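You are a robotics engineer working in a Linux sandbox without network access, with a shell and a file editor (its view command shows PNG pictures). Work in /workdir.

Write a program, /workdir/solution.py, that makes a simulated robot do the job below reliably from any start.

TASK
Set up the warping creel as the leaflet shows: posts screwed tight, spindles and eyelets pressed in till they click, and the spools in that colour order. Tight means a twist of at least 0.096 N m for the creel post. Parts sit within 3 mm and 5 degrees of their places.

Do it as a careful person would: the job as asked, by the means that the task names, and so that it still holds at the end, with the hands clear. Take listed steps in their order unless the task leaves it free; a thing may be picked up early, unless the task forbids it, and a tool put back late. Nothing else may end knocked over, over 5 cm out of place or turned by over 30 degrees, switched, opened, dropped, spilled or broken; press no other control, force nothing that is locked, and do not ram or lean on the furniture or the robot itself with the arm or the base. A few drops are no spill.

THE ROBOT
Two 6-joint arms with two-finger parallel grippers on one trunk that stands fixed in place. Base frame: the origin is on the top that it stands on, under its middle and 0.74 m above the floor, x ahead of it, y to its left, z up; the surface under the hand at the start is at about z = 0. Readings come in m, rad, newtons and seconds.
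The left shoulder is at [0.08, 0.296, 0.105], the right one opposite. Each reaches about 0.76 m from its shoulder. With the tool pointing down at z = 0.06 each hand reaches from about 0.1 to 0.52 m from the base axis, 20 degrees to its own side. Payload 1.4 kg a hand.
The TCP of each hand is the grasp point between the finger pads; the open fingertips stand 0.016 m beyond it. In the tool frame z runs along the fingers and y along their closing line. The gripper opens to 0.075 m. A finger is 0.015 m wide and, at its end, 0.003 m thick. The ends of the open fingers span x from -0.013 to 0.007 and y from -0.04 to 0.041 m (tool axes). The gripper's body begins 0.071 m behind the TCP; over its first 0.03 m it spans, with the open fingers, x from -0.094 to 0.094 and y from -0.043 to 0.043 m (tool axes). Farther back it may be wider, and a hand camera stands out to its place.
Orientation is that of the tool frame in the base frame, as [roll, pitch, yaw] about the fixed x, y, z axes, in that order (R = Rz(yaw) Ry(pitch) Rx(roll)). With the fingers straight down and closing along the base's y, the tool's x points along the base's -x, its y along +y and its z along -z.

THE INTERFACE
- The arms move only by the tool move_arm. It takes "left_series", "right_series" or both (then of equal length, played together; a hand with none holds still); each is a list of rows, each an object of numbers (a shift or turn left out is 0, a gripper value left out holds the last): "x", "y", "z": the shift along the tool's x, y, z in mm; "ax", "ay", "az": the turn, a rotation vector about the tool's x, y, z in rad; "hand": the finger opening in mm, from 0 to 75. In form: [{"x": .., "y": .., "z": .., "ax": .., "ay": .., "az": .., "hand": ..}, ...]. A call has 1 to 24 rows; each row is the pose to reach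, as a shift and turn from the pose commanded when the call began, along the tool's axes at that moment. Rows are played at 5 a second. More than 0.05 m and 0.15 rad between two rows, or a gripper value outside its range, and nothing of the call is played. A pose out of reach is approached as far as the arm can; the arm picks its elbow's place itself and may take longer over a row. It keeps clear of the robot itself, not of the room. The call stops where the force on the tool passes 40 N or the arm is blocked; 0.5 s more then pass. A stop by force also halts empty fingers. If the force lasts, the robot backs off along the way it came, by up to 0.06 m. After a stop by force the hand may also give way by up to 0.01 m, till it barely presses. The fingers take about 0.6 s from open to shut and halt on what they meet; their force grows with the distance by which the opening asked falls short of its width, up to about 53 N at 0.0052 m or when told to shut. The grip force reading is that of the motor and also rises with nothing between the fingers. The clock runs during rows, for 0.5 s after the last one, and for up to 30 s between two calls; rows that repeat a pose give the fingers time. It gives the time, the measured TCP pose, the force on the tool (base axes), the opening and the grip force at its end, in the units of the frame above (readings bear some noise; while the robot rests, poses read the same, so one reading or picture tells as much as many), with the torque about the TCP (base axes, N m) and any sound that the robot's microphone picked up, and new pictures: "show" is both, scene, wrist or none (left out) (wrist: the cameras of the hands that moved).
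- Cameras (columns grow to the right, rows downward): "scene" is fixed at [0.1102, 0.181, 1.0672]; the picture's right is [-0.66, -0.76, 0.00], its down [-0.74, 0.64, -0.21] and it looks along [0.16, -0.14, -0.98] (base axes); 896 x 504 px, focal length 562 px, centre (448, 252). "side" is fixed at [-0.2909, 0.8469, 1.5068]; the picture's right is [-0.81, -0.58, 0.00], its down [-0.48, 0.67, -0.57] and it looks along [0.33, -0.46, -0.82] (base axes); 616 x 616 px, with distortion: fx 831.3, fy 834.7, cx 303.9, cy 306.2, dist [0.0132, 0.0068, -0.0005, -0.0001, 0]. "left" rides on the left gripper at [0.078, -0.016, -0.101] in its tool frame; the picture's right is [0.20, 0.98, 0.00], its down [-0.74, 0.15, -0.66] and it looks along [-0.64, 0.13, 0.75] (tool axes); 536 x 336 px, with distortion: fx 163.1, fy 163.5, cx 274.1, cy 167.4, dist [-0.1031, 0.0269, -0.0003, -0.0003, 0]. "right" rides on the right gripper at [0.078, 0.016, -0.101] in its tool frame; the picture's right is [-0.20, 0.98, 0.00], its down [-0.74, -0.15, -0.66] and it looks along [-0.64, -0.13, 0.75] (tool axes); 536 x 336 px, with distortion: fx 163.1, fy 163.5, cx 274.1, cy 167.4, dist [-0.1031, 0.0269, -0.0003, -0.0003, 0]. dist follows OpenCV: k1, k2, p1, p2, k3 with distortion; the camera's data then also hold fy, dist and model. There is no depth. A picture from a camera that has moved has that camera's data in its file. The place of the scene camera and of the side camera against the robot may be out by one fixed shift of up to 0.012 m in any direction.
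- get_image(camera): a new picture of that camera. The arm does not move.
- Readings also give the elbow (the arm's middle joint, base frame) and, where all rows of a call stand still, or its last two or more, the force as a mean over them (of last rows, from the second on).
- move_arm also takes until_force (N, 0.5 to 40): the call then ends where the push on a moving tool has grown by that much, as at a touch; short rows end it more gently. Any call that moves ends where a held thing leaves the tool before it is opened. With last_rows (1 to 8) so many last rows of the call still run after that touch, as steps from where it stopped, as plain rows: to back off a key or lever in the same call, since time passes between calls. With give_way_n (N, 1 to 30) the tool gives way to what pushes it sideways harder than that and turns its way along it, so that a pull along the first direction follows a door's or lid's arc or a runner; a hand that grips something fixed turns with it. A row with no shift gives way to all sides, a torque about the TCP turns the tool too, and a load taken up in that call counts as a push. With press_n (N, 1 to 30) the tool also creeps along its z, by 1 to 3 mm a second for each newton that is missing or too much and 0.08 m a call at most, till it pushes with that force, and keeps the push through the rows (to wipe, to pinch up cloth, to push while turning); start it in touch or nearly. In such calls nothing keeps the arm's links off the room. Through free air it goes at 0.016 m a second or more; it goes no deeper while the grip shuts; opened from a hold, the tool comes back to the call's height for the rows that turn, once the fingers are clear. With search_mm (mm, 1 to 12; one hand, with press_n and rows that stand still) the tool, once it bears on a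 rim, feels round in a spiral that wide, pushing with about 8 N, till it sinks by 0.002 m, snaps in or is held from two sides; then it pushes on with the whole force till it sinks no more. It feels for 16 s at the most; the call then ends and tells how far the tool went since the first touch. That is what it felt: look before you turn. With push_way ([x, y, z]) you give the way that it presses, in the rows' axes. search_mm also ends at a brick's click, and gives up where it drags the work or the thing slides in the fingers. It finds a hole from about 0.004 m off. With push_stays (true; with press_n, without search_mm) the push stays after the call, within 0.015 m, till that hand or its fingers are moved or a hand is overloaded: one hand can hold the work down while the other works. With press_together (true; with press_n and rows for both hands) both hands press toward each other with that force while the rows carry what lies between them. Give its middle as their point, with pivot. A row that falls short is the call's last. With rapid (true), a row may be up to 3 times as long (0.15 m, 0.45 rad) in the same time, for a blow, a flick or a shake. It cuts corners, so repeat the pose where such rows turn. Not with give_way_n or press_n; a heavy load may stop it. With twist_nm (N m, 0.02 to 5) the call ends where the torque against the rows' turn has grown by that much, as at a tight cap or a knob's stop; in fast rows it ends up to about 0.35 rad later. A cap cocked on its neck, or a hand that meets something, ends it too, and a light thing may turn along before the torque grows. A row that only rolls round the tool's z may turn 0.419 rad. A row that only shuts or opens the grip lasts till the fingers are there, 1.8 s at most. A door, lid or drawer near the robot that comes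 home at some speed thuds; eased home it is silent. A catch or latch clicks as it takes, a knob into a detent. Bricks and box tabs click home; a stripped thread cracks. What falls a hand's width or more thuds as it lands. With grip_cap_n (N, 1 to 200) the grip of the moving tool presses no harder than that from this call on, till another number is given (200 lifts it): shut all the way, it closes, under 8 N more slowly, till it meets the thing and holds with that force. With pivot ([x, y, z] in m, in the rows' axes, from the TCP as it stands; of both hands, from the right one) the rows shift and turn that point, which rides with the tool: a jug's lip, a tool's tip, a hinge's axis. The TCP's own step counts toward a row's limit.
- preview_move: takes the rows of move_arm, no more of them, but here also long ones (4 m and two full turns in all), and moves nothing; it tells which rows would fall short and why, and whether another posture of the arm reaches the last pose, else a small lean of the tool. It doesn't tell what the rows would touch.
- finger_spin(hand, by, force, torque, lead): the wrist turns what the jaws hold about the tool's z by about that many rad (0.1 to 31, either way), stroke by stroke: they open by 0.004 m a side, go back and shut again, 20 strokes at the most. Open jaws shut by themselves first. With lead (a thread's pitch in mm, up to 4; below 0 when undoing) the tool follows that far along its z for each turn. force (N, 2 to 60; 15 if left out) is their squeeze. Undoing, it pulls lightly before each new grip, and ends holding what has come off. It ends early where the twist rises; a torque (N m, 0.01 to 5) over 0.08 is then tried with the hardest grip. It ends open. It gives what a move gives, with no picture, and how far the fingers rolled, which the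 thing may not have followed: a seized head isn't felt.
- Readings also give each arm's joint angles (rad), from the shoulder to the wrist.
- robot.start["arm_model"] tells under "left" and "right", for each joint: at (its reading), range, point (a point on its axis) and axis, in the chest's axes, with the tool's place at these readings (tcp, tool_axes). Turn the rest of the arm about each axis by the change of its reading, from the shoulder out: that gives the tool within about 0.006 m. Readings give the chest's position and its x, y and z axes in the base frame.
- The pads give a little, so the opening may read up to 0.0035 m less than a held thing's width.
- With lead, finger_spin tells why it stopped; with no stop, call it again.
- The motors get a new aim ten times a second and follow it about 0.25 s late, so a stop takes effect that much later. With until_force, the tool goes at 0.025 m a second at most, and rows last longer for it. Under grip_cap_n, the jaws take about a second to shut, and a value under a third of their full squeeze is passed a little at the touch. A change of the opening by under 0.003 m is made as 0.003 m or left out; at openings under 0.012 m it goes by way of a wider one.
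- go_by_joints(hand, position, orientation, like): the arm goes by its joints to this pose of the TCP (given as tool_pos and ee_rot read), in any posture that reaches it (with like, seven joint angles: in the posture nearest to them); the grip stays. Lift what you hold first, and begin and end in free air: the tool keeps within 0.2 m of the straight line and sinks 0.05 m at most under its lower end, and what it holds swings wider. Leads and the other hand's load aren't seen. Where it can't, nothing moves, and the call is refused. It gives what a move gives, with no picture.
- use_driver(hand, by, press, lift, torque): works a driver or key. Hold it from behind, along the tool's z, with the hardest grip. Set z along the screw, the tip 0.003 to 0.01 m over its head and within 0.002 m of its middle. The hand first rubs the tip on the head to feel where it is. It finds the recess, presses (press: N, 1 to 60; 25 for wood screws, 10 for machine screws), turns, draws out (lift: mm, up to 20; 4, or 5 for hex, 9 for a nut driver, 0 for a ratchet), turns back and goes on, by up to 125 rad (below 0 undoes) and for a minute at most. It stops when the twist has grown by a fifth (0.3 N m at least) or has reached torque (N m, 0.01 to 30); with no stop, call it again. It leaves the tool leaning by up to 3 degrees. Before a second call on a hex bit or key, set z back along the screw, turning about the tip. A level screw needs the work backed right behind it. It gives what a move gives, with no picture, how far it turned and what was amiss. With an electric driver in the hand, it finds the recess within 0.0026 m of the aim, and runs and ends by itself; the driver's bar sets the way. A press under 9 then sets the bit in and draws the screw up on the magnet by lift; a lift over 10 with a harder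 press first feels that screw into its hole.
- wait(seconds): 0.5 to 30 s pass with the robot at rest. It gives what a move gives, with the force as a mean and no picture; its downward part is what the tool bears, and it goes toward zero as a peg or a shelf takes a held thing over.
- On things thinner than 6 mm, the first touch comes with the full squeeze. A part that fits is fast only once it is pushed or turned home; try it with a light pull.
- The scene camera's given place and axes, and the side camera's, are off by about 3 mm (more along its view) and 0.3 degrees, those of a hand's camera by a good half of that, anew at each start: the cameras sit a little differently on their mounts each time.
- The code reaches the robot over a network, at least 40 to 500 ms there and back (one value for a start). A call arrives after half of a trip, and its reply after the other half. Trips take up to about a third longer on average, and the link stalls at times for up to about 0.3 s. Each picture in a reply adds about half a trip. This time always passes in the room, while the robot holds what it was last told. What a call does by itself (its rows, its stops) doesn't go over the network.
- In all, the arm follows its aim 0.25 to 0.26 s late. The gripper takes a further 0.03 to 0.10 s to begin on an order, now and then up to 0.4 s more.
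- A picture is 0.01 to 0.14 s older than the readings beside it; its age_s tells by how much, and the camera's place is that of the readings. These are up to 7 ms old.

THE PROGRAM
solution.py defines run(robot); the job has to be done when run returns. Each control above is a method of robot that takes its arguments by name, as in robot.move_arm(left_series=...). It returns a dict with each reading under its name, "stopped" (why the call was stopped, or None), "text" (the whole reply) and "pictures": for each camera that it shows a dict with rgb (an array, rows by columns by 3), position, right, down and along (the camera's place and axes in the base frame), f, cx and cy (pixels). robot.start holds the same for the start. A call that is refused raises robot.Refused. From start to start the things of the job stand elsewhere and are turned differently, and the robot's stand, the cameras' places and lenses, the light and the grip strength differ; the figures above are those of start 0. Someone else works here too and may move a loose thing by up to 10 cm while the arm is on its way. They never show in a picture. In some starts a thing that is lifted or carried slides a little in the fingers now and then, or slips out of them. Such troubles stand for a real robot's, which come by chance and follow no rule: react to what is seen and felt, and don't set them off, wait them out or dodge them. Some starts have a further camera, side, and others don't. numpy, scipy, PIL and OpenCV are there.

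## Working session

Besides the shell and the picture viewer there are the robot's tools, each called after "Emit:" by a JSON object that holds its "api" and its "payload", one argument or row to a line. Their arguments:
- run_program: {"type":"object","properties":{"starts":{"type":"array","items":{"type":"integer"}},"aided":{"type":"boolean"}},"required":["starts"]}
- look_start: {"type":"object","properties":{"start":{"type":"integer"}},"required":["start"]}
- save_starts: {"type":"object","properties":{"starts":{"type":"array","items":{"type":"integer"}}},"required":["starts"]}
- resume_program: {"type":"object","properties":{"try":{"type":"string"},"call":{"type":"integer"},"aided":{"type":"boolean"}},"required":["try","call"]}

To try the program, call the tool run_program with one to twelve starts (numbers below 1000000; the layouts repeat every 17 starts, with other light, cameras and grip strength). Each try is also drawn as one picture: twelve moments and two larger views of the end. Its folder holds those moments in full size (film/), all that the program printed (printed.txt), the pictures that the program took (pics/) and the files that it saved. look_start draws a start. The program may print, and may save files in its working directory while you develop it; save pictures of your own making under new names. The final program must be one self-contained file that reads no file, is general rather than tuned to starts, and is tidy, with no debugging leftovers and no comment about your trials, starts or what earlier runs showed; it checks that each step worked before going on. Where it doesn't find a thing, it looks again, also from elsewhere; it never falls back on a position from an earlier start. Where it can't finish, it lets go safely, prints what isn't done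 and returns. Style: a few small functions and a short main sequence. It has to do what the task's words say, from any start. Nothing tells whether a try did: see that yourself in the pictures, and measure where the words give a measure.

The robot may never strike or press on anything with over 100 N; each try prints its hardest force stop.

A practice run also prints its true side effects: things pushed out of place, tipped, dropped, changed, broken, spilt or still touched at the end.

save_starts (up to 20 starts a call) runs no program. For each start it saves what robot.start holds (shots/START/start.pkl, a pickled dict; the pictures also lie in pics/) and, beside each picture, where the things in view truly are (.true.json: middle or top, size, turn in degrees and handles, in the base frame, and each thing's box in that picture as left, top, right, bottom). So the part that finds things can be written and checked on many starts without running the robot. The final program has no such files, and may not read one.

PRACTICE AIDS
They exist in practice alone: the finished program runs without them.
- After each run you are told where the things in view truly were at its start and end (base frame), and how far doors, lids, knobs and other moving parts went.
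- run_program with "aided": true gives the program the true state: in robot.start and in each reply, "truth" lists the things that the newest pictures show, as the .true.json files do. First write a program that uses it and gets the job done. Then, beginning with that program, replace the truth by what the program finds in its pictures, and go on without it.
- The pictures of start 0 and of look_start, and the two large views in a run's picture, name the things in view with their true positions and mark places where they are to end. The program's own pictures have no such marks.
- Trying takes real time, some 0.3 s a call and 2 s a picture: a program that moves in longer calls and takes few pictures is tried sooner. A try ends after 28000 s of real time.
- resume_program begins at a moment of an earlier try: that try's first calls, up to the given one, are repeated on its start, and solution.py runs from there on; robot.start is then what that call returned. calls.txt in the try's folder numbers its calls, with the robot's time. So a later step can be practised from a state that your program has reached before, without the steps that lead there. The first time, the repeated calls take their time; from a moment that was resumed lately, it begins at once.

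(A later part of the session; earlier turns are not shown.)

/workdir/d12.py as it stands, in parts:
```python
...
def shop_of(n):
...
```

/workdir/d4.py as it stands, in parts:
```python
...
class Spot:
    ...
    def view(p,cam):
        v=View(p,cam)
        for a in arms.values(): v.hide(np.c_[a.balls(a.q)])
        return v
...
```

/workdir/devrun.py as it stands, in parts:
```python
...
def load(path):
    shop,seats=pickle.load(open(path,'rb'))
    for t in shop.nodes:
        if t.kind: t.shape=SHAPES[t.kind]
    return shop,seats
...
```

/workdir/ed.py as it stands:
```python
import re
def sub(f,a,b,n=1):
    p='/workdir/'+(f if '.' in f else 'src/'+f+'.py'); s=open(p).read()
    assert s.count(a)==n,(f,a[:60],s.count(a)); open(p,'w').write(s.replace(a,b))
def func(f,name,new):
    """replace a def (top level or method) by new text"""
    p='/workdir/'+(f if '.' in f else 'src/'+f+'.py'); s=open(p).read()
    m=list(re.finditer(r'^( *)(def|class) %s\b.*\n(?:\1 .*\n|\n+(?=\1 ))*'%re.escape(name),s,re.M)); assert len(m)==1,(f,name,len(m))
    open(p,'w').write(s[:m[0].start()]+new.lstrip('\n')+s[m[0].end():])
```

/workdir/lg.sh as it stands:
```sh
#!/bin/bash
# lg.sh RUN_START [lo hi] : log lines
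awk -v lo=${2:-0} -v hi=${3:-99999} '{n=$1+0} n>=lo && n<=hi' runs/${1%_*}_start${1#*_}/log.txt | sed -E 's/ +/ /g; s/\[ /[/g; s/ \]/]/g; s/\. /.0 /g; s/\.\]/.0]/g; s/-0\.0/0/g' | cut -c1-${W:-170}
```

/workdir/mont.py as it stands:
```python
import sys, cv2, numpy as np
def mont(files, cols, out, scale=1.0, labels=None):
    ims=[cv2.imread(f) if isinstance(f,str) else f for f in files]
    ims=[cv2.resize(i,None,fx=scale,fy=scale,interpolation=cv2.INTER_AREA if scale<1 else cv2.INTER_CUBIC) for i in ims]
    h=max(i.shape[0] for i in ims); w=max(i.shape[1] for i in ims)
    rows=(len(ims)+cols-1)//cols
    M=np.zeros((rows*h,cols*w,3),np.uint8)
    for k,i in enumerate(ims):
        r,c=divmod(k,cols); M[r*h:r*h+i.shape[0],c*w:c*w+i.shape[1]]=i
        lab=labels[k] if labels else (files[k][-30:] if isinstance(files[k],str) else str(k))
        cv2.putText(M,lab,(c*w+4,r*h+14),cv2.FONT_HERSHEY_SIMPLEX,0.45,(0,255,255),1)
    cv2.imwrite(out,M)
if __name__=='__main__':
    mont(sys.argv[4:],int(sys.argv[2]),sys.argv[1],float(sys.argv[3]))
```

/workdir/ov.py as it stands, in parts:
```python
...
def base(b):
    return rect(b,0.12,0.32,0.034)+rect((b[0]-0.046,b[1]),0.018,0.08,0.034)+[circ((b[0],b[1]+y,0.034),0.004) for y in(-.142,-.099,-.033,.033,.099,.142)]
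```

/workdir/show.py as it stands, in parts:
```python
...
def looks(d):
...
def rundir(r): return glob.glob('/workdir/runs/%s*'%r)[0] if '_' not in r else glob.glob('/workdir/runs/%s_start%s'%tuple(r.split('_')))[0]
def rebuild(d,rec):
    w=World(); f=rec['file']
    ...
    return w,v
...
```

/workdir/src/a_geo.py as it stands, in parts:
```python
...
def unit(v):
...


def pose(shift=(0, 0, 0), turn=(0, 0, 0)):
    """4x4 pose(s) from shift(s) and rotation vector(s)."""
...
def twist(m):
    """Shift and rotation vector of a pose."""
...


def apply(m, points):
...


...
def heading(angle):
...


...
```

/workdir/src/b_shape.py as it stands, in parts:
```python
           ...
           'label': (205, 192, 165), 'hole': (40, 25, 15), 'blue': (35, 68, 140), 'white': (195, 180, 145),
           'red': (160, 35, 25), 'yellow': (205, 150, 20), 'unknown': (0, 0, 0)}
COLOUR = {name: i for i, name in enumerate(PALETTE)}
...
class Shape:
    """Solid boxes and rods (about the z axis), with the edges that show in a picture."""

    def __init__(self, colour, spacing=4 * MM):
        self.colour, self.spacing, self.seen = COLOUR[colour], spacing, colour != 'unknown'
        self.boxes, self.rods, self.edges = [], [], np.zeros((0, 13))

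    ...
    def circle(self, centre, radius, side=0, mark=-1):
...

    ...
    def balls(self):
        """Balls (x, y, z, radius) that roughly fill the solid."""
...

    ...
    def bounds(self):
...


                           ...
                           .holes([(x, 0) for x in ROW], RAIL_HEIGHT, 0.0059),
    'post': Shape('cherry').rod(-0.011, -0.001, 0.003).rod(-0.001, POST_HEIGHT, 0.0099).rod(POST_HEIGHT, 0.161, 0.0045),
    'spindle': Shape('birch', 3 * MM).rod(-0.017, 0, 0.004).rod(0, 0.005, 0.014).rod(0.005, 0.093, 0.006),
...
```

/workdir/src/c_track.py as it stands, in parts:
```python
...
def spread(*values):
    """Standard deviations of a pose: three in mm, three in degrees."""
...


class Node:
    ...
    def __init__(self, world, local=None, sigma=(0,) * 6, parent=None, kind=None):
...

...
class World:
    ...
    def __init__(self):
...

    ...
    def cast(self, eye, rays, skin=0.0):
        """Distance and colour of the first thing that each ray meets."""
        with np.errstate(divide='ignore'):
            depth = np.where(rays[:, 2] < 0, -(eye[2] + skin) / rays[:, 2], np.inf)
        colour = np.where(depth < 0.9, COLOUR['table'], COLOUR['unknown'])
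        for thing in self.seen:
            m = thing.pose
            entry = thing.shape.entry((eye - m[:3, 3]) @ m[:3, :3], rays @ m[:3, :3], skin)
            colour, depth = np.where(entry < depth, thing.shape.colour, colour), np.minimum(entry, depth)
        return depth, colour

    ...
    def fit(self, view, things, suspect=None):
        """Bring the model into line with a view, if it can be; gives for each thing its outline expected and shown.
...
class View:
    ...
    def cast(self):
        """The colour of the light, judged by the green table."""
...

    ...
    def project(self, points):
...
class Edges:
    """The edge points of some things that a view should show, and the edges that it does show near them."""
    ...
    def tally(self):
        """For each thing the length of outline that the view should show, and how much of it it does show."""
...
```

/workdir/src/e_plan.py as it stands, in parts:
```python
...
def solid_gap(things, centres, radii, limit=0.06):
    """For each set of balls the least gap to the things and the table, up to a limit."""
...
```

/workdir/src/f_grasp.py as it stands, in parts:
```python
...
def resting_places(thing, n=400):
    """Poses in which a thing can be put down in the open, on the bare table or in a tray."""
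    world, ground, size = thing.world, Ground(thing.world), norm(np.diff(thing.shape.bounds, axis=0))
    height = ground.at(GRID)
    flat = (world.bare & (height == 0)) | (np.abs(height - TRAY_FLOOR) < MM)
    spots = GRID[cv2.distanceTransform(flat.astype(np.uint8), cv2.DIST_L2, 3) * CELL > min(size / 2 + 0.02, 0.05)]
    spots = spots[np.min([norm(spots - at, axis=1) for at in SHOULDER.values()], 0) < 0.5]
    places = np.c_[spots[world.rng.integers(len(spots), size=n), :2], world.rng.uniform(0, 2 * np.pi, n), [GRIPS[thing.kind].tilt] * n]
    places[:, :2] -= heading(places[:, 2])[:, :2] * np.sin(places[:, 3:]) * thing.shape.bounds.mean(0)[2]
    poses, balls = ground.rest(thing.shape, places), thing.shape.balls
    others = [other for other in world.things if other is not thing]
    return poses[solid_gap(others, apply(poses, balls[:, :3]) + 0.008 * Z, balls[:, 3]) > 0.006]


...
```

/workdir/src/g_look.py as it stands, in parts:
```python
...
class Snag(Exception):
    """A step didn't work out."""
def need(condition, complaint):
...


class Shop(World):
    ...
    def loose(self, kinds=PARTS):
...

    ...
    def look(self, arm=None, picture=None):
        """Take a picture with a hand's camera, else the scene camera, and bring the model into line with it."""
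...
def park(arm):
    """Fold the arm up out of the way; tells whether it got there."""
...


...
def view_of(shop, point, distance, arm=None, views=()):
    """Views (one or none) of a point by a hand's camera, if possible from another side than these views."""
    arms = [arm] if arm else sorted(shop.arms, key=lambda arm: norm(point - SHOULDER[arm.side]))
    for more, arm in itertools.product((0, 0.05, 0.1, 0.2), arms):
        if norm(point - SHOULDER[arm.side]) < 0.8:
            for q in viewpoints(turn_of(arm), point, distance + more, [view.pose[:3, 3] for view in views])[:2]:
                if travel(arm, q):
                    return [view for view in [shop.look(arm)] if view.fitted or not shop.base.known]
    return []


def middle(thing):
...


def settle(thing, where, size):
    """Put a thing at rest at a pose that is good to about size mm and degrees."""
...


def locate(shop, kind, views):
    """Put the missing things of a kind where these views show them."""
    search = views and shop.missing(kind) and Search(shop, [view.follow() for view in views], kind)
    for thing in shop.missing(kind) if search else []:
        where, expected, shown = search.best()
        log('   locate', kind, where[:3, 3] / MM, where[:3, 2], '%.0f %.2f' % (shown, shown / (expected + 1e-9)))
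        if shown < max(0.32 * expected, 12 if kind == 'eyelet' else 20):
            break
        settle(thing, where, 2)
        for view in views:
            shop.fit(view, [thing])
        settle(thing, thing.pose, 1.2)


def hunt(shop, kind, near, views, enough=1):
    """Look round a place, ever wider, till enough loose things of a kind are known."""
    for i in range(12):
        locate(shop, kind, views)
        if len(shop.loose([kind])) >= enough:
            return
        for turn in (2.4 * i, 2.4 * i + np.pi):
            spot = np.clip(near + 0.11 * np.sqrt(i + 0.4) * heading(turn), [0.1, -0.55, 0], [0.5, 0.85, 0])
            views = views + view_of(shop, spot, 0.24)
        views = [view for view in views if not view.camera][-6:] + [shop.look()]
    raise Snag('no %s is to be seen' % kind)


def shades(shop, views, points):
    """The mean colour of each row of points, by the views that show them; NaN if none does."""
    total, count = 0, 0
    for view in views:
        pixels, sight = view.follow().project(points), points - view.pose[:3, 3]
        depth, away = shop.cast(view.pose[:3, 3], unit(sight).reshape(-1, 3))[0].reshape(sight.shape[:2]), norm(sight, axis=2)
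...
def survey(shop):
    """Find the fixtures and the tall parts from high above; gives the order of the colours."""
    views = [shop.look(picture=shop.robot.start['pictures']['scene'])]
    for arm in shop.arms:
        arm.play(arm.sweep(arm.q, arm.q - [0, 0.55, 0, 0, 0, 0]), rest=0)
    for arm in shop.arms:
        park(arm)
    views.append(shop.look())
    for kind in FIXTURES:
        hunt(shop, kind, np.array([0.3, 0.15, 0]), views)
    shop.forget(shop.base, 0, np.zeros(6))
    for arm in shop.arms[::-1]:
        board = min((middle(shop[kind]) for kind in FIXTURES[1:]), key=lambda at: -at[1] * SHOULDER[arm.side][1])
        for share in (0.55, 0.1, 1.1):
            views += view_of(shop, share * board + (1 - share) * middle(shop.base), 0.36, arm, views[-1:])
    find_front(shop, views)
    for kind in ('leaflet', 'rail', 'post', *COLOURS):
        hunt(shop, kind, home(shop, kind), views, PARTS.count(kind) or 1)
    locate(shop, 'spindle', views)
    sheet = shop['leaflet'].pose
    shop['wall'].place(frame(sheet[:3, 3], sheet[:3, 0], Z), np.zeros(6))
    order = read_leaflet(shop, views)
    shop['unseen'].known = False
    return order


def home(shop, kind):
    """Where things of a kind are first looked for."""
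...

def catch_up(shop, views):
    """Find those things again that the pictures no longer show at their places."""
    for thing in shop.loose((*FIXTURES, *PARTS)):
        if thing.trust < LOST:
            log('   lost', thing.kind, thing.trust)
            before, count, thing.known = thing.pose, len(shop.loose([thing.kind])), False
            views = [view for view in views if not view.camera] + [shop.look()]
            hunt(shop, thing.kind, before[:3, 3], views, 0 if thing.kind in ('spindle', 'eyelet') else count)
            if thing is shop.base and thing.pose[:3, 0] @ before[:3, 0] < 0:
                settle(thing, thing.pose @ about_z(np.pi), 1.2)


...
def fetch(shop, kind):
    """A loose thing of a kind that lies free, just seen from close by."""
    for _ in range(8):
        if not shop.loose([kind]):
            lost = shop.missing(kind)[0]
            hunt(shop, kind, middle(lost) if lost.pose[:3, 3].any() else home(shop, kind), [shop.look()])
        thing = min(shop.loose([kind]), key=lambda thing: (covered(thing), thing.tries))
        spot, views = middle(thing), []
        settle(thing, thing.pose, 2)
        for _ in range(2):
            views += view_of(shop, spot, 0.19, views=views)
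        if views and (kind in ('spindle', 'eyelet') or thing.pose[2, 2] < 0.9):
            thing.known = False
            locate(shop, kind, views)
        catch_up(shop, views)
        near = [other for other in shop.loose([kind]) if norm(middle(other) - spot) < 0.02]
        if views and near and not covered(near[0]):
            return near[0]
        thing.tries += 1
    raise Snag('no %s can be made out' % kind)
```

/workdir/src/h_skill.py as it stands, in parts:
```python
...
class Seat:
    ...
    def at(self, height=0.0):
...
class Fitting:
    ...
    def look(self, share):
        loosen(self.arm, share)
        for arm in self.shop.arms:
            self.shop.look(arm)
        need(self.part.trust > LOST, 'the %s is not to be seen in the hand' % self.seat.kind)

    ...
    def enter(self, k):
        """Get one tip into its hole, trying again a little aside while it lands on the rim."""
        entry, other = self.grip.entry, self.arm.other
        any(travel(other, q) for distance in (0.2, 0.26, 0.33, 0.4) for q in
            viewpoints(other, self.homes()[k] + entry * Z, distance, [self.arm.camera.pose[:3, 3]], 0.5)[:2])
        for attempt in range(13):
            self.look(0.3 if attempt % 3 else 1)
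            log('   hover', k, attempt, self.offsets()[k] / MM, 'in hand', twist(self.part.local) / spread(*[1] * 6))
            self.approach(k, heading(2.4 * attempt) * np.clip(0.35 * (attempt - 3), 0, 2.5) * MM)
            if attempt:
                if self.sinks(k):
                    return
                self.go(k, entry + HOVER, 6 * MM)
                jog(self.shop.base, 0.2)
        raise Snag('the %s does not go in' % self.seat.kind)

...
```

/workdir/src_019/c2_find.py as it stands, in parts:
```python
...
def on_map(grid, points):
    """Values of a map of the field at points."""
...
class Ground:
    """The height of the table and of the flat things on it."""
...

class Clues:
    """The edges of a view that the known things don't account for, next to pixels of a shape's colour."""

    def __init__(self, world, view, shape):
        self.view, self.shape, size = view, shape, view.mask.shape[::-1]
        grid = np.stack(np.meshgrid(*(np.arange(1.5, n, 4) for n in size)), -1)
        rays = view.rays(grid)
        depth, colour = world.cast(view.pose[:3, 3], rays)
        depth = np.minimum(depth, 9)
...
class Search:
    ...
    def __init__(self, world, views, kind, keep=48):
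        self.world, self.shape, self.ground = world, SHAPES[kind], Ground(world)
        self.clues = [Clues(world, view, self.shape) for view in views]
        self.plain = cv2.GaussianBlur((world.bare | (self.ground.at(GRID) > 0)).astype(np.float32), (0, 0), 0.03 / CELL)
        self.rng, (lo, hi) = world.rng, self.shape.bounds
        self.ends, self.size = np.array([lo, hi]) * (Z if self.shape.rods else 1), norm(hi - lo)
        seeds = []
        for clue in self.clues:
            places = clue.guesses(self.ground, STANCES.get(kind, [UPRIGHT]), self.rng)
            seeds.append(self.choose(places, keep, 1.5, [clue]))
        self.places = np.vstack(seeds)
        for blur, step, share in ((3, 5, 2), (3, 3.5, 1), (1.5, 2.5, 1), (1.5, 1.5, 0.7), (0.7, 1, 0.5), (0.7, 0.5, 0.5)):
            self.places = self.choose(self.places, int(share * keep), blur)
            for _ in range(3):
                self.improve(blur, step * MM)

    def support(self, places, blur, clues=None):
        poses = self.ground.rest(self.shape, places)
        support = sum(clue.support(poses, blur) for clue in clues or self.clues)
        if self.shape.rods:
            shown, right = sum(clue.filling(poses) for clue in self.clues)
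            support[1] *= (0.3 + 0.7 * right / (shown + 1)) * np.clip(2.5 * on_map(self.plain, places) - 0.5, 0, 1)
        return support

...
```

```bash
cd /workdir; export OMP_NUM_THREADS=1; python - <<'EOF'
from st import *
d=rundir('019_34'); L=looks(d); ims=[]
for n in (281,283,299,301,311,312,340):
    r=[r for r in L if r['n']==n][0]; w,v=rebuild(d,r)
    P=[t for t,x in zip(w.things,r['things']) if t.kind=='post' and x[4]!='base'][0]
    for z in (-.005,.155):
        c=v.project(apply(P.pose,Z*z)); c=np.clip(c,24,np.array(r['size'][::-1])-25).astype(int)
        ims.append(cv2.resize(v.rgb[c[1]-24:c[1]+24,c[0]-24:c[0]+24,::-1],None,fx=4,fy=4,interpolation=cv2.INTER_CUBIC))
mont(ims,6,'/workdir/v/m.png',labels=[str(i//2) for i in range(len(ims))])
EOF
```

```text
(no output)
```

View /workdir/v/m.png

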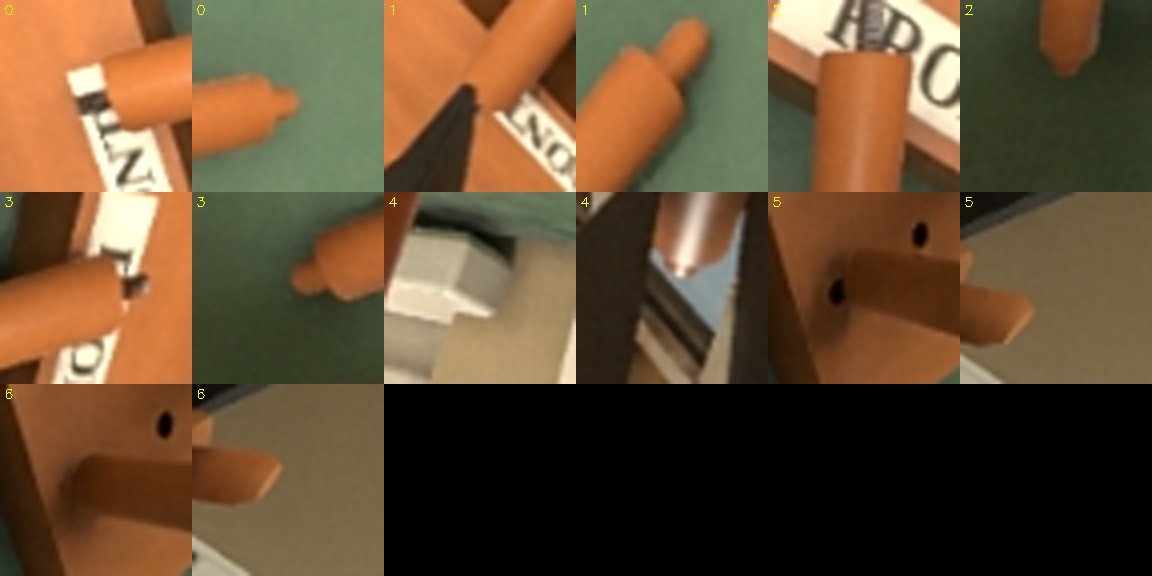

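```bash
cd /workdir; export OMP_NUM_THREADS=1; cat > p3.py <<'EOF'
from ed import *
sub('b_shape',"'yellow': (205, 150, 20), 'unknown'","'yellow': (205, 150, 20), 'steel': (105, 100, 92), 'unknown'")
sub('b_shape',"""    def __init__(self, colour, spacing=4 * MM):
        self.colour, self.spacing, self.seen = COLOUR[colour], spacing, colour != 'unknown'""","""    def __init__(self, colour, spacing=4 * MM, steel_below=-np.inf):
        self.colour, self.spacing, self.seen, self.steel_below = COLOUR[colour], spacing, colour != 'unknown', steel_below""")
sub('b_shape',"'post': Shape('cherry').rod(-0.011, -0.001, 0.003).rod(-0.001,","'post': Shape('cherry', steel_below=-0.0011).rod(-0.011, -0.001, 0.003).rod(-0.001,")
sub('c_track',"""            entry = thing.shape.entry((eye - m[:3, 3]) @ m[:3, :3], rays @ m[:3, :3], skin)
            colour, depth = np.where(entry < depth, thing.shape.colour, colour), np.minimum(entry, depth)""",
"""            start, ways = (eye - m[:3, 3]) @ m[:3, :3], rays @ m[:3, :3]
            entry = thing.shape.entry(start, ways, skin)
            nearer = entry < depth
            steel = start[2] + entry[nearer] * ways[nearer, 2] < thing.shape.steel_below
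            colour[nearer], depth[nearer] = np.where(steel, COLOUR['steel'], thing.shape.colour), entry[nearer]""")
sub('f_grasp',"""    return poses[solid_gap(others, apply(poses, balls[:, :3]) + 0.008 * Z, balls[:, 3]) > 0.006]""",
"""    level = poses[:, 2, 3] - ground.at(spots) < 0.016
    return poses[level & (solid_gap(others, apply(poses, balls[:, :3]) + 0.008 * Z, balls[:, 3]) > 0.006)]""")
sub('f_grasp',"""    places = np.c_[spots[world.rng.integers(len(spots), size=n), :2], world.rng""","""    spots = spots[world.rng.integers(len(spots), size=n)]
    places = np.c_[spots[:, :2], world.rng""")
EOF
PYTHONPATH=. python p3.py; python t3.py
```

```text
[(260, 'right'), (262, 'right')]
 true shift [  0.9 -10.2  -0.8]
   0 24 25 24 24 25 25 25 25 26 26 26 26 26 28 27 28 30 34 35 37 33 31 29 28 28 28 26 26 26 27 26 24 25 best 3
   1 25 25 26 26 25 25 26 26 26 26 27 28 26 27 28 29 29 32 28 29 27 27 27 29 28 27 26 27 26 26 26 27 26 best 1
[(281, 'left'), (283, 'left')]
 true shift [ 0.5  0.6 10.6]
   0 25 25 25 26 26 27 26 28 28 27 28 30 31 31 31 32 33 34 29 28 28 25 26 27 27 25 25 25 26 24 24 25 26 best 1
   1 26 27 27 26 26 28 27 26 27 28 29 29 29 30 30 29 27 27 28 26 25 25 27 27 27 27 27 24 24 24 26 25 25 best -2
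[(299, 'left'), (301, 'left')]
 true shift [ 3.2 -2.2  4.7]
   0 30 31 32 31 30 30 31 31 32 33 34 34 34 28 28 29 27 26 25 25 24 24 24 24 24 23 23 23 22 22 21 22 21 best -5
   1 31 31 31 30 31 32 33 33 32 31 31 28 28 28 27 26 26 26 25 25 25 26 24 23 23 23 22 22 22 23 22 22 21 best -9
[(311, 'left'), (312, 'right')]
 true shift [-6.1 -8.1 -8.2]
   0 7 7 9 7 9 8 8 7 6 6 7 6 6 5 7 6 5 5 7 7 5 5 6 5 4 5 6 6 6 6 6 6 5 best -12
   1 8 7 9 8 9 7 7 6 6 5 5 5 6 5 4 5 6 6 6 5 7 6 5 5 5 5 5 5 6 6 5 5 5 best -12
[(339, 'left'), (340, 'right')]
 true shift [ -7.5  -8.3 -10.4]
   0 24 24 25 26 26 27 30 30 27 25 25 25 25 23 24 24 23 21 23 23 22 20 20 21 22 21 21 22 21 21 20 22 22 best -9
   1 24 24 25 25 25 28 26 26 26 24 23 20 21 23 23 21 23 23 22 20 20 21 22 21 21 21 22 21 21 22 22 21 20 best -11
[(359, 'left'), (360, 'right')]
 true shift [ -7.1  -8.8 -10.5]
   0 24 23 24 25 25 25 27 29 28 23 24 24 23 22 21 22 23 21 21 21 21 20 20 20 21 20 21 20 21 19 21 20 21 best -9
   1 22 24 24 24 24 24 25 25 26 23 21 20 19 21 21 21 21 21 22 21 20 19 21 20 21 21 21 20 21 20 20 20 22 best -8
```

```bash
cd /workdir; export OMP_NUM_THREADS=1; cat > p4.py <<'EOF'
from ed import *
sub('g_look','''def locate(shop, kind, views):''','''def slide_into_place(thing, views, flips=(0,)):
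    """Slide a long rod along its axis, and with flips turn it end for end, to where the views show it best."""
    def merit(local):
        thing.local = local
        return sum(Edges(thing.world, view, [thing]).tally()[0] @ [-0.2, 1] for view in views)

    start, length = thing.local, thing.shape.bounds[:, 2].sum()
    best = max((start @ pose(Z * (shift * MM + flip * length), X * np.pi * flip) for flip in flips for shift in range(-14, 15)), key=merit)
    log('   slide', twist(inv(start) @ best) / spread(*[1] * 6), merit(best) - merit(start))
    thing.local = best if merit(best) > merit(start) + 3 / len(flips) else start


def locate(shop, kind, views):''')
sub('g_look','''            shop.fit(view, [thing])
''','''            shop.fit(view, [thing])
        if kind == 'post' and thing.pose[2, 2] < 0.9:
            slide_into_place(thing, views, (0, 1))
''')
sub('h_skill','''        for arm in self.shop.arms:
            self.shop.look(arm)
        need(self.part.trust''','''        views = [self.shop.look(arm) for arm in self.shop.arms]
        if share == 1 and self.seat.kind in ('post', 'spindle'):
            slide_into_place(self.part, views)
        need(self.part.trust''')
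sub('h_skill',"            self.look(0.3 if attempt % 3 else 1)","            self.look(0.3 if attempt % 3 else 1)")
EOF
PYTHONPATH=. python p4.py; ./lg.sh 019_40 820 900 | cut -c1-110 | head -50; python show.py 019_40 825 827 829 841 843 846 -c 2 -k 1.2 >/dev/null
```

```text
 820 1731 gripped 17.1 [0 -1.0 -5.5 0.5 0 -0.6]
 823 1737 !! ['heard: thud', 'stopped in row 12 (left hand): the held thing left the tool; the commanded pose 
 823 1737 SNAG there is no way to the seat of the eyelet
 825 1740 lost eyelet -8
 826 1740 locate eyelet [124.4 -356.8 39.4] [0.9 0.4 -0.3] 3 0.43
 827 1740 locate eyelet [104.7 268.6 50.3] [-0.5 -0.6 0.6] 3 0.42
 832 1749 locate eyelet [561.5 -277.4 11.2] [0.9 0.3 0.4] 9 0.35
 837 1756 locate eyelet [503.7 -155.8 13.6] [-0.8 0.0 0.6] 18 0.34
 843 1774 unfitted look right
 843 1774 locate eyelet [441.6 -10.6 21.1] [-0.3 0.9 -0.3] 10 0.55
 844 1774 locate eyelet [103.8 -318.5 37.0] [0.0 0.0 1.0] 4 0.58
 846 1777 unfitted look right
 849 1779 locate eyelet [561.9 -255.3 12.0] [-0.8 0.4 0.5] 6 0.50
 853 1785 unfitted look right
 854 1785 locate eyelet [504.9 -154.3 14.6] [-0.6 0.0 0.8] 17 0.45
 858 1790 unfitted look right
 858 1790 locate eyelet [505.5 -154.6 12.0] [0 0 -1.0] 8 0.38
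 859 1790 locate eyelet [115.2 -366.7 49.6] [0.0 -1.0 -0.3] 4 0.48
 864 1796 locate eyelet [505.9 -154.9 0.0] [0.0 0.0 1.0] 15 0.44
 868 1804 unfitted look right
 868 1804 locate eyelet [503.2 -153.0 9.5] [0.9 -0.4 0.1] 9 0.37
 869 1804 locate eyelet [112.8 -310.0 37.0] [0.0 0.0 1.0] 4 0.55
 874 1811 locate eyelet [505.8 -155.6 0.0] [0.0 0.0 1.0] 13 0.40
 876 1814 unfitted look right
 878 1816 unfitted look right
 880 1819 unfitted look right
 882 1821 unfitted look right
 884 1824 unfitted look right
 886 1827 unfitted look right
 888 1829 unfitted look right
 890 1832 unfitted look right
 892 1834 unfitted look right
 894 1836 unfitted look right
 894 1836 SNAG no eyelet can be made out
 896 1839 unfitted look right
 898 1841 unfitted look right
```

```bash
cd /workdir; export OMP_NUM_THREADS=1; python show.py 019_40 826 837 843 846 876 878 -c 2 -k 1.2; python - <<'EOF'
from st import *
L=looks(rundir('019_40'))
for r in L:
    if r['n'] in(826,827,844): print(r['n'],[(u['centre'],u['tilt']) for u in r['truth'] if 'eyelet' in u['name']])
EOF
```

```text
826 scene True bas:13/28 spi:91/174 spo:70/127 lab:10/14 rai:32/65 pos:3/7 blu:6/17 red:7/17 whi:8/16 spi:2/5 spi:2/5 spi:2/5 eye:4/8 eye:4/8 eye:5/8
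837 scene True bas:24/51 spi:93/174 spo:44/81 lab:11/15 rai:37/74 pos:3/7 pos:2/5 blu:6/17 red:8/17 yel:7/17 whi:9/16 spi:3/5 spi:2/5 spi:3/6 spi:3/6 eye:4/8 eye:4/8 eye:5/8
843 right False spo:7/10 eye:3/16
846 right False 
876 right False eye:4/11
878 right False eye:4/12
826 [([0.43, -0.005, 0.017], 74), ([0.34, 0.317, 0.202], 0), ([0.339, 0.383, 0.202], 0), ([0.338, 0.449, 0.202], 0)]
827 [([0.43, -0.005, 0.017], 74), ([0.34, 0.317, 0.202], 0), ([0.339, 0.383, 0.202], 0), ([0.338, 0.449, 0.202], 0)]
844 [([0.43, -0.005, 0.017], 74), ([0.34, 0.317, 0.202], 0), ([0.339, 0.383, 0.202], 0), ([0.338, 0.449, 0.202], 0)]
```

View /workdir/v/m.png

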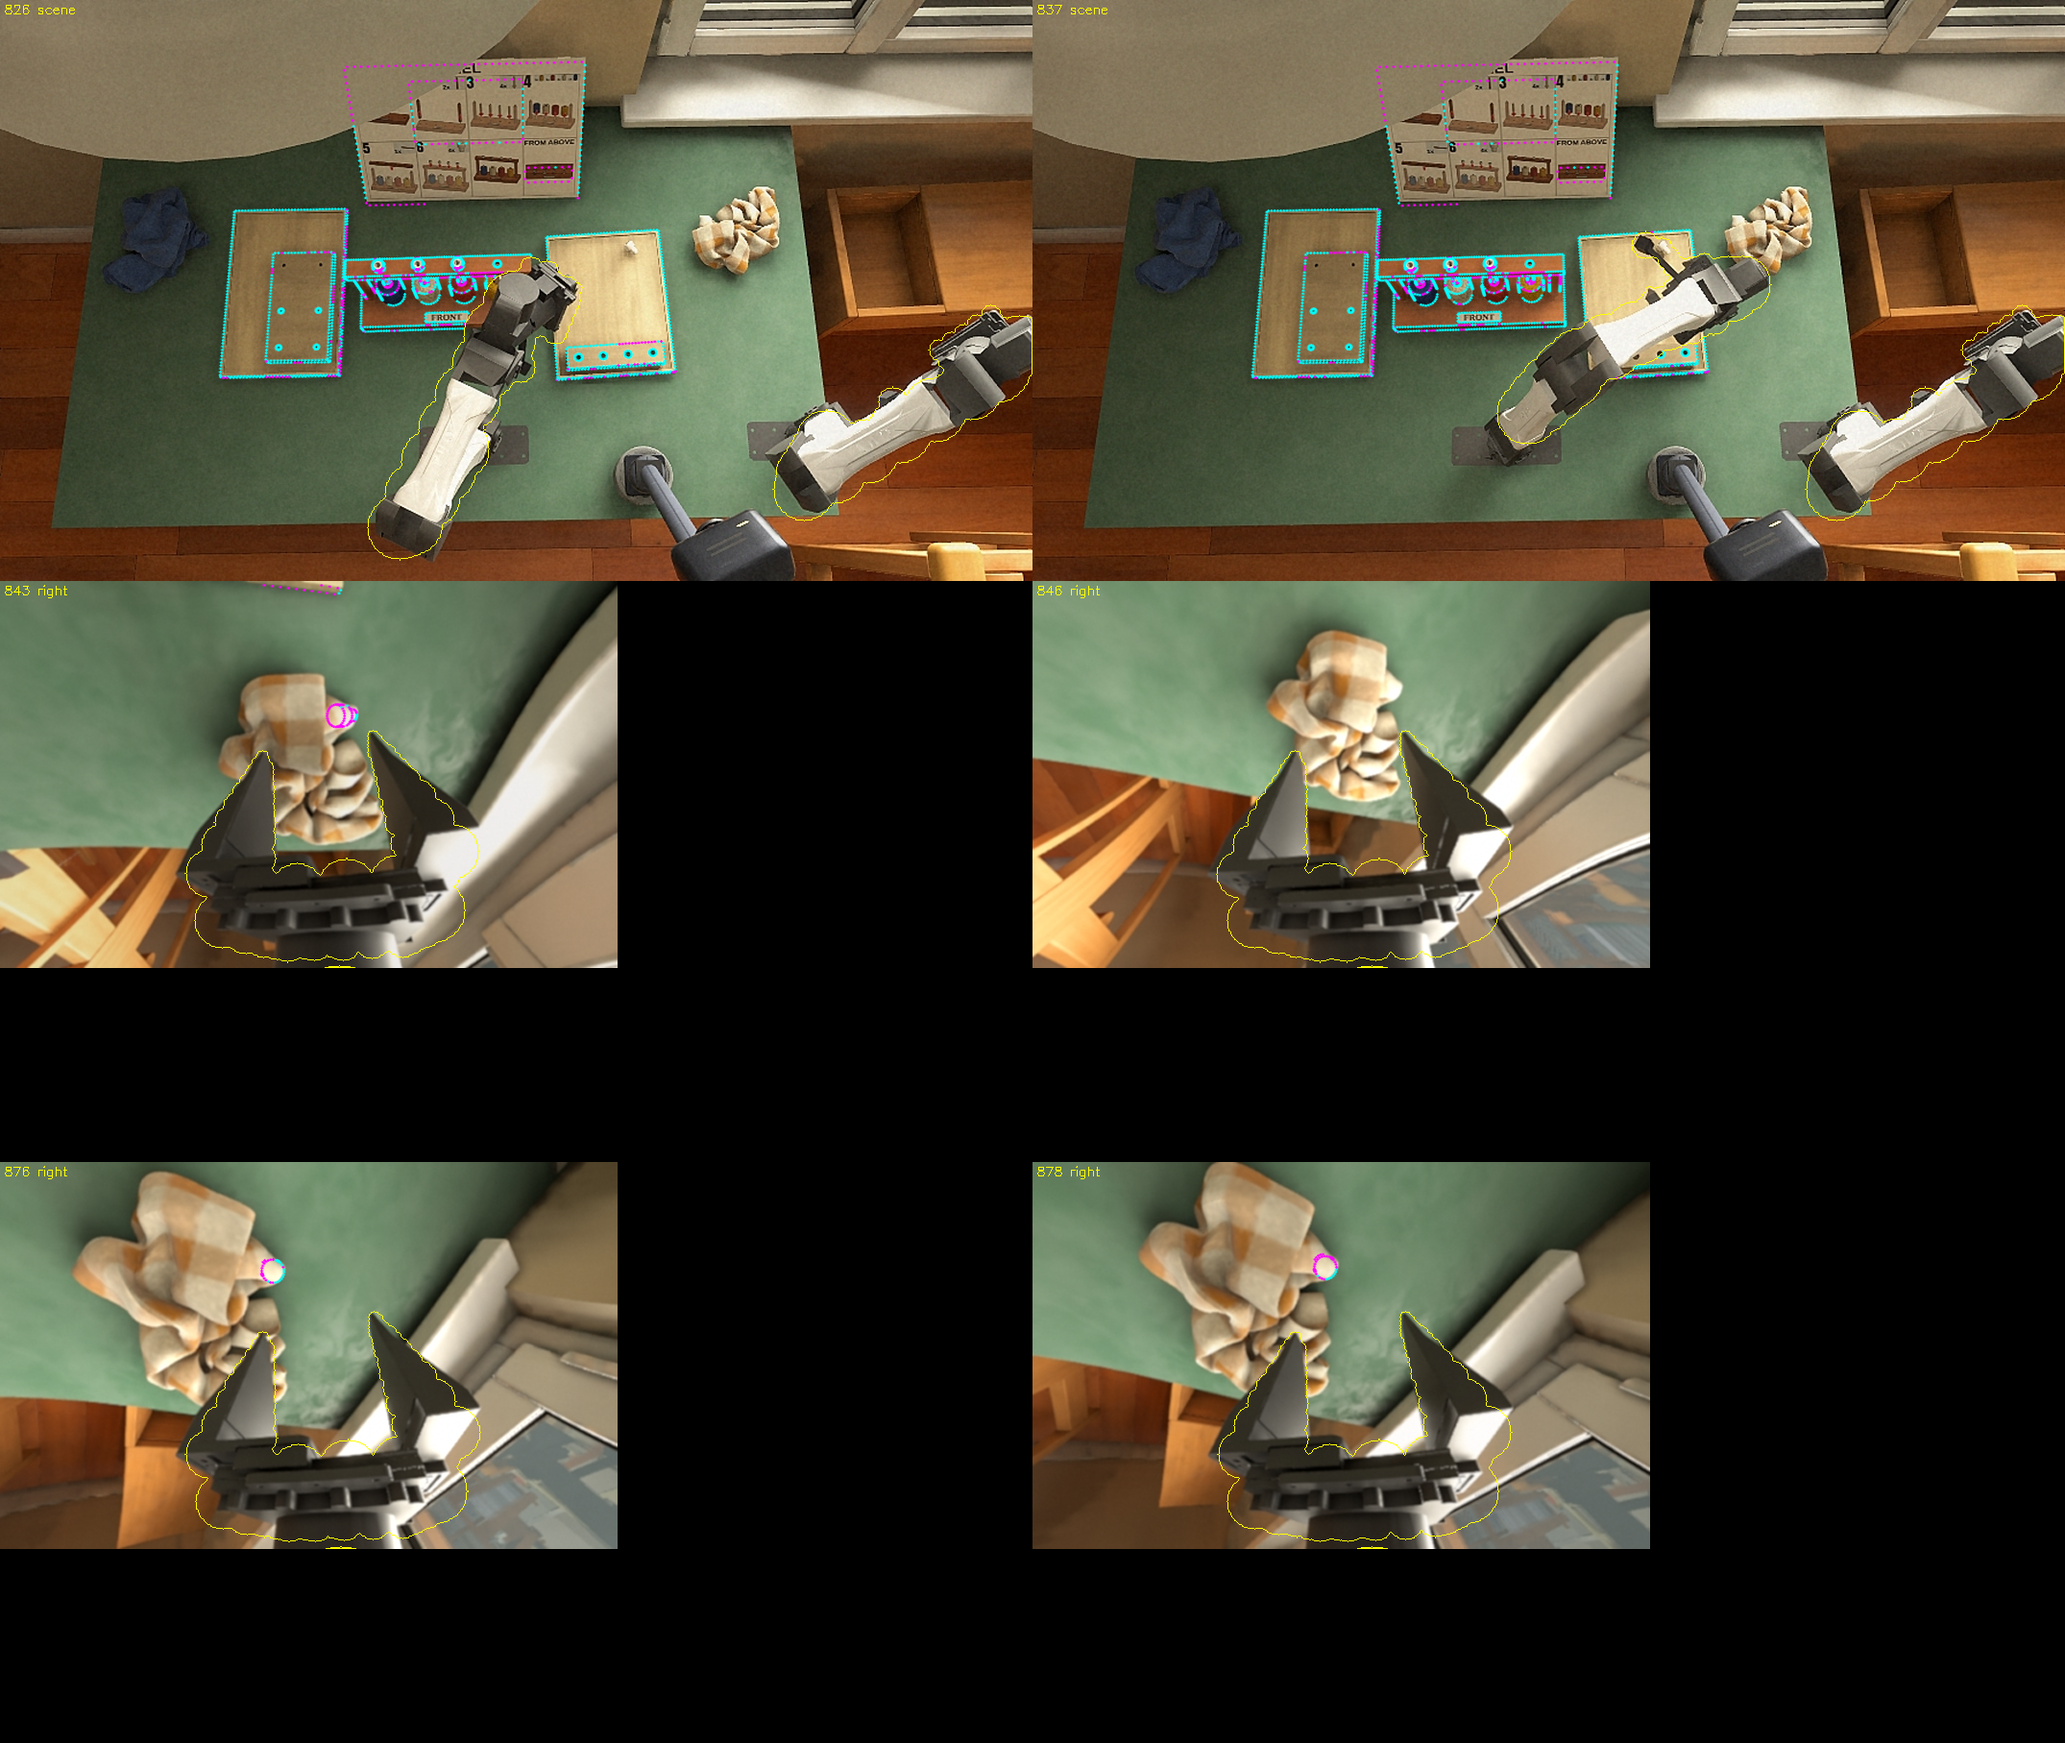

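```bash
cd /workdir; export OMP_NUM_THREADS=1; cat > p5.py <<'EOF'
from ed import *
sub('c2_find','''class Clues:''','''def clutter_gap(world, ground):
    """A map of the distance from whatever is large and is neither bare table nor a known thing."""
    eye = np.array([0.3, 0.2, 50])
    covered = world.cast(eye, unit(GRID - eye).reshape(-1, 3))[0].reshape(world.bare.shape) < norm(GRID - eye, axis=2) - MM
    other = ~(world.bare | covered | (ground.at(GRID) > 0))
    large = cv2.morphologyEx(other.astype(np.uint8), cv2.MORPH_OPEN, cv2.getStructuringElement(cv2.MORPH_ELLIPSE, (12, 12)))
    return cv2.distanceTransform(1 - large, cv2.DIST_L2, 3) * CELL


class Clues:''')
sub('c2_find',"self.plain = cv2.GaussianBlur((world.bare | (self.ground.at(GRID) > 0)).astype(np.float32), (0, 0), 0.03 / CELL)",
"self.plain = np.clip(clutter_gap(world, self.ground) / 0.025, 0.2, 1)")
sub('c2_find',"np.clip(2.5 * on_map(self.plain, places) - 0.5, 0, 1)","on_map(self.plain, places)")
EOF
PYTHONPATH=. python p5.py; cat > t4.py <<'EOF'
from d12 import *
import json,glob
from mont import mont
ims=[]
for n in (0,1,2,4,5,6,7,8,9,10,11,12):
    s=shop_of(n); g=clutter_gap(s,Ground(s)); T=json.load(open(glob.glob('shots/%d/pics/*scene*true.json'%n)[0]))
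    T=T if isinstance(T,list) else T['things']
    im=cv2.cvtColor(np.clip(g/.05*255,0,255).astype(np.uint8),cv2.COLOR_GRAY2BGR); im[s.bare&(g>.03)]=(150,220,150); o=[]
    for t in T:
        c=np.array(t['centre'])
        if any(k in t['name'] for k in('eyelet','creel spindle','warp spool','post')):
            cv2.circle(im,tuple(((c[:2]-FIELD[0])/CELL).astype(int)),2,(0,0,255),-1); o.append(on_map(g,c))
    print(n,np.sort(o)[:3]/MM); ims.append(im)
mont(ims,12,'v/m.png')
EOF
python t4.py
```

```text
0 [126.22 133.7  143.78]
1 [101.89 110.63 121.45]
2 [ 60.18  93.6  121.45]
4 [119.55 130.08 134.68]
5 [136.58 153.33 155.4 ]
6 [141.71 150.9  165.86]
7 [ 92.97  99.82 137.84]
8 [ 69.1  128.29 130.08]
9 [ 97.11 143.78 147.57]
10 [ 82.79 116.85 124.33]
11 [ 97.75 105.23 171.9 ]
12 [ 82.79 100.27 114.95]
```

View /workdir/v/m.png

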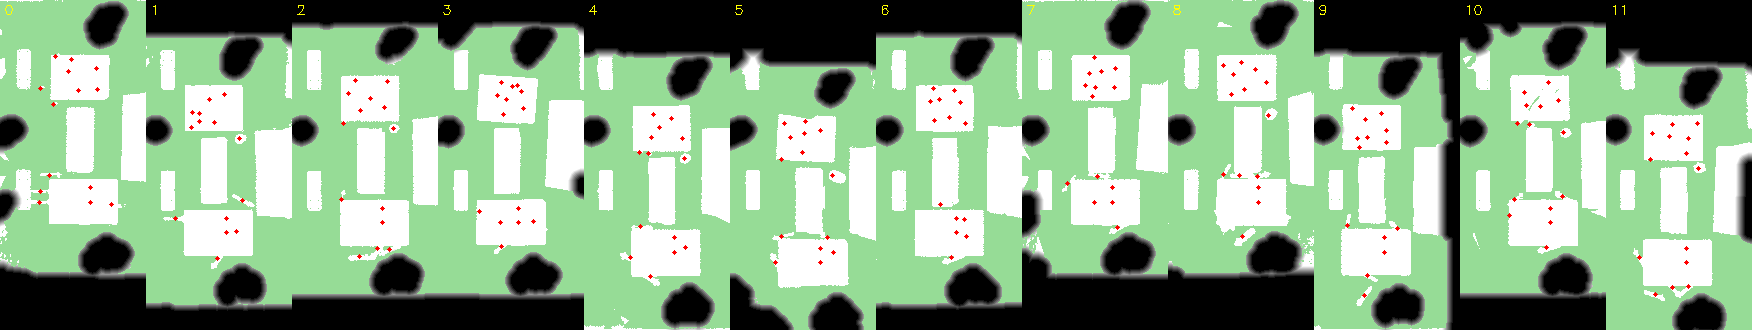

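```bash
cd /workdir; export OMP_NUM_THREADS=1; cat > p6.py <<'EOF'
from ed import *
sub('c2_find',"/ 0.025, 0.2, 1)","/ 0.035, 0.15, 1)")
sub('g_look',"return [view for view in [shop.look(arm)] if view.fitted or not shop.base.known]\n    return []",
'''view = shop.look(arm)
                    return [view] if view.fitted or sum(expected for expected, _ in view.tally.values()) < 30 else []
    return []


def close_views(shop, point):
    """Views of a point from close by and from two sides."""
    views = view_of(shop, point, 0.19)
    return views + view_of(shop, point, 0.19, views=views)


def overview(shop):
    """A view by the scene camera, with both arms out of its way."""
    for arm in shop.arms:
        park(arm)
    return shop.look()''')
sub('g_look','''    """Put the missing things of a kind where these views show them."""''','''    """Put the missing things of a kind where these views show them; gives the place of a find too faint to count."""''')
sub('g_look','''else 20):
            break
''','''else 20):
            return where[:3, 3] if shown > 0.25 * expected else None
''')
func('g_look','hunt','''
def hunt(shop, kind, near, views, enough=1):
    """Look from above, after each faint find, and ever wider round a place, till enough loose things of a kind are known."""
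    spiral = (np.clip(near + 0.08 * np.sqrt(i) * heading(2.4 * i), [0.1, -0.55, 0], [0.5, 0.85, 0]) for i in itertools.count())
    hints, later = [], []
    for turn in range(24):
        hint = locate(shop, kind, views + later[-6:])
        if len(shop.loose([kind])) >= enough:
            return
        if turn % 8 == 0:
            views = [view for view in views if not view.camera] + [overview(shop)]
        elif hint is not None and all(norm(hint - old) > 0.03 for old in hints):
            hints.append(hint)
            later += close_views(shop, hint)
        else:
            later += view_of(shop, next(spiral), 0.24) + view_of(shop, next(spiral), 0.24)
    raise Snag('no %s is to be seen' % kind)
''')
sub('g_look','''    for arm in shop.arms:
        park(arm)
    views.append(shop.look())
''','''    views.append(overview(shop))
''')
sub('g_look','''            views = [view for view in views if not view.camera] + [shop.look()]
            hunt(shop, thing.kind, before''','''            hunt(shop, thing.kind, before''')
sub('g_look',"home(shop, kind), [shop.look()])","home(shop, kind), [])")
sub('g_look','''        spot, views = middle(thing), []
        settle(thing, thing.pose, 2)
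        for _ in range(2):
            views += view_of(shop, spot, 0.19, views=views)
''','''        spot = middle(thing)
        settle(thing, thing.pose, 2)
        views = close_views(shop, spot)
''')
EOF
PYTHONPATH=. python p6.py; cat > solution.py <<'EOF'
import sys; sys.path[:0]=['/workdir']; import devrun
def run(robot): devrun.job(robot)
EOF
python -c "
import sys; sys.path[:0]=['src']; import i_main"; python -m pyflakes --version 2>/dev/null
```

```text
(no output)
```

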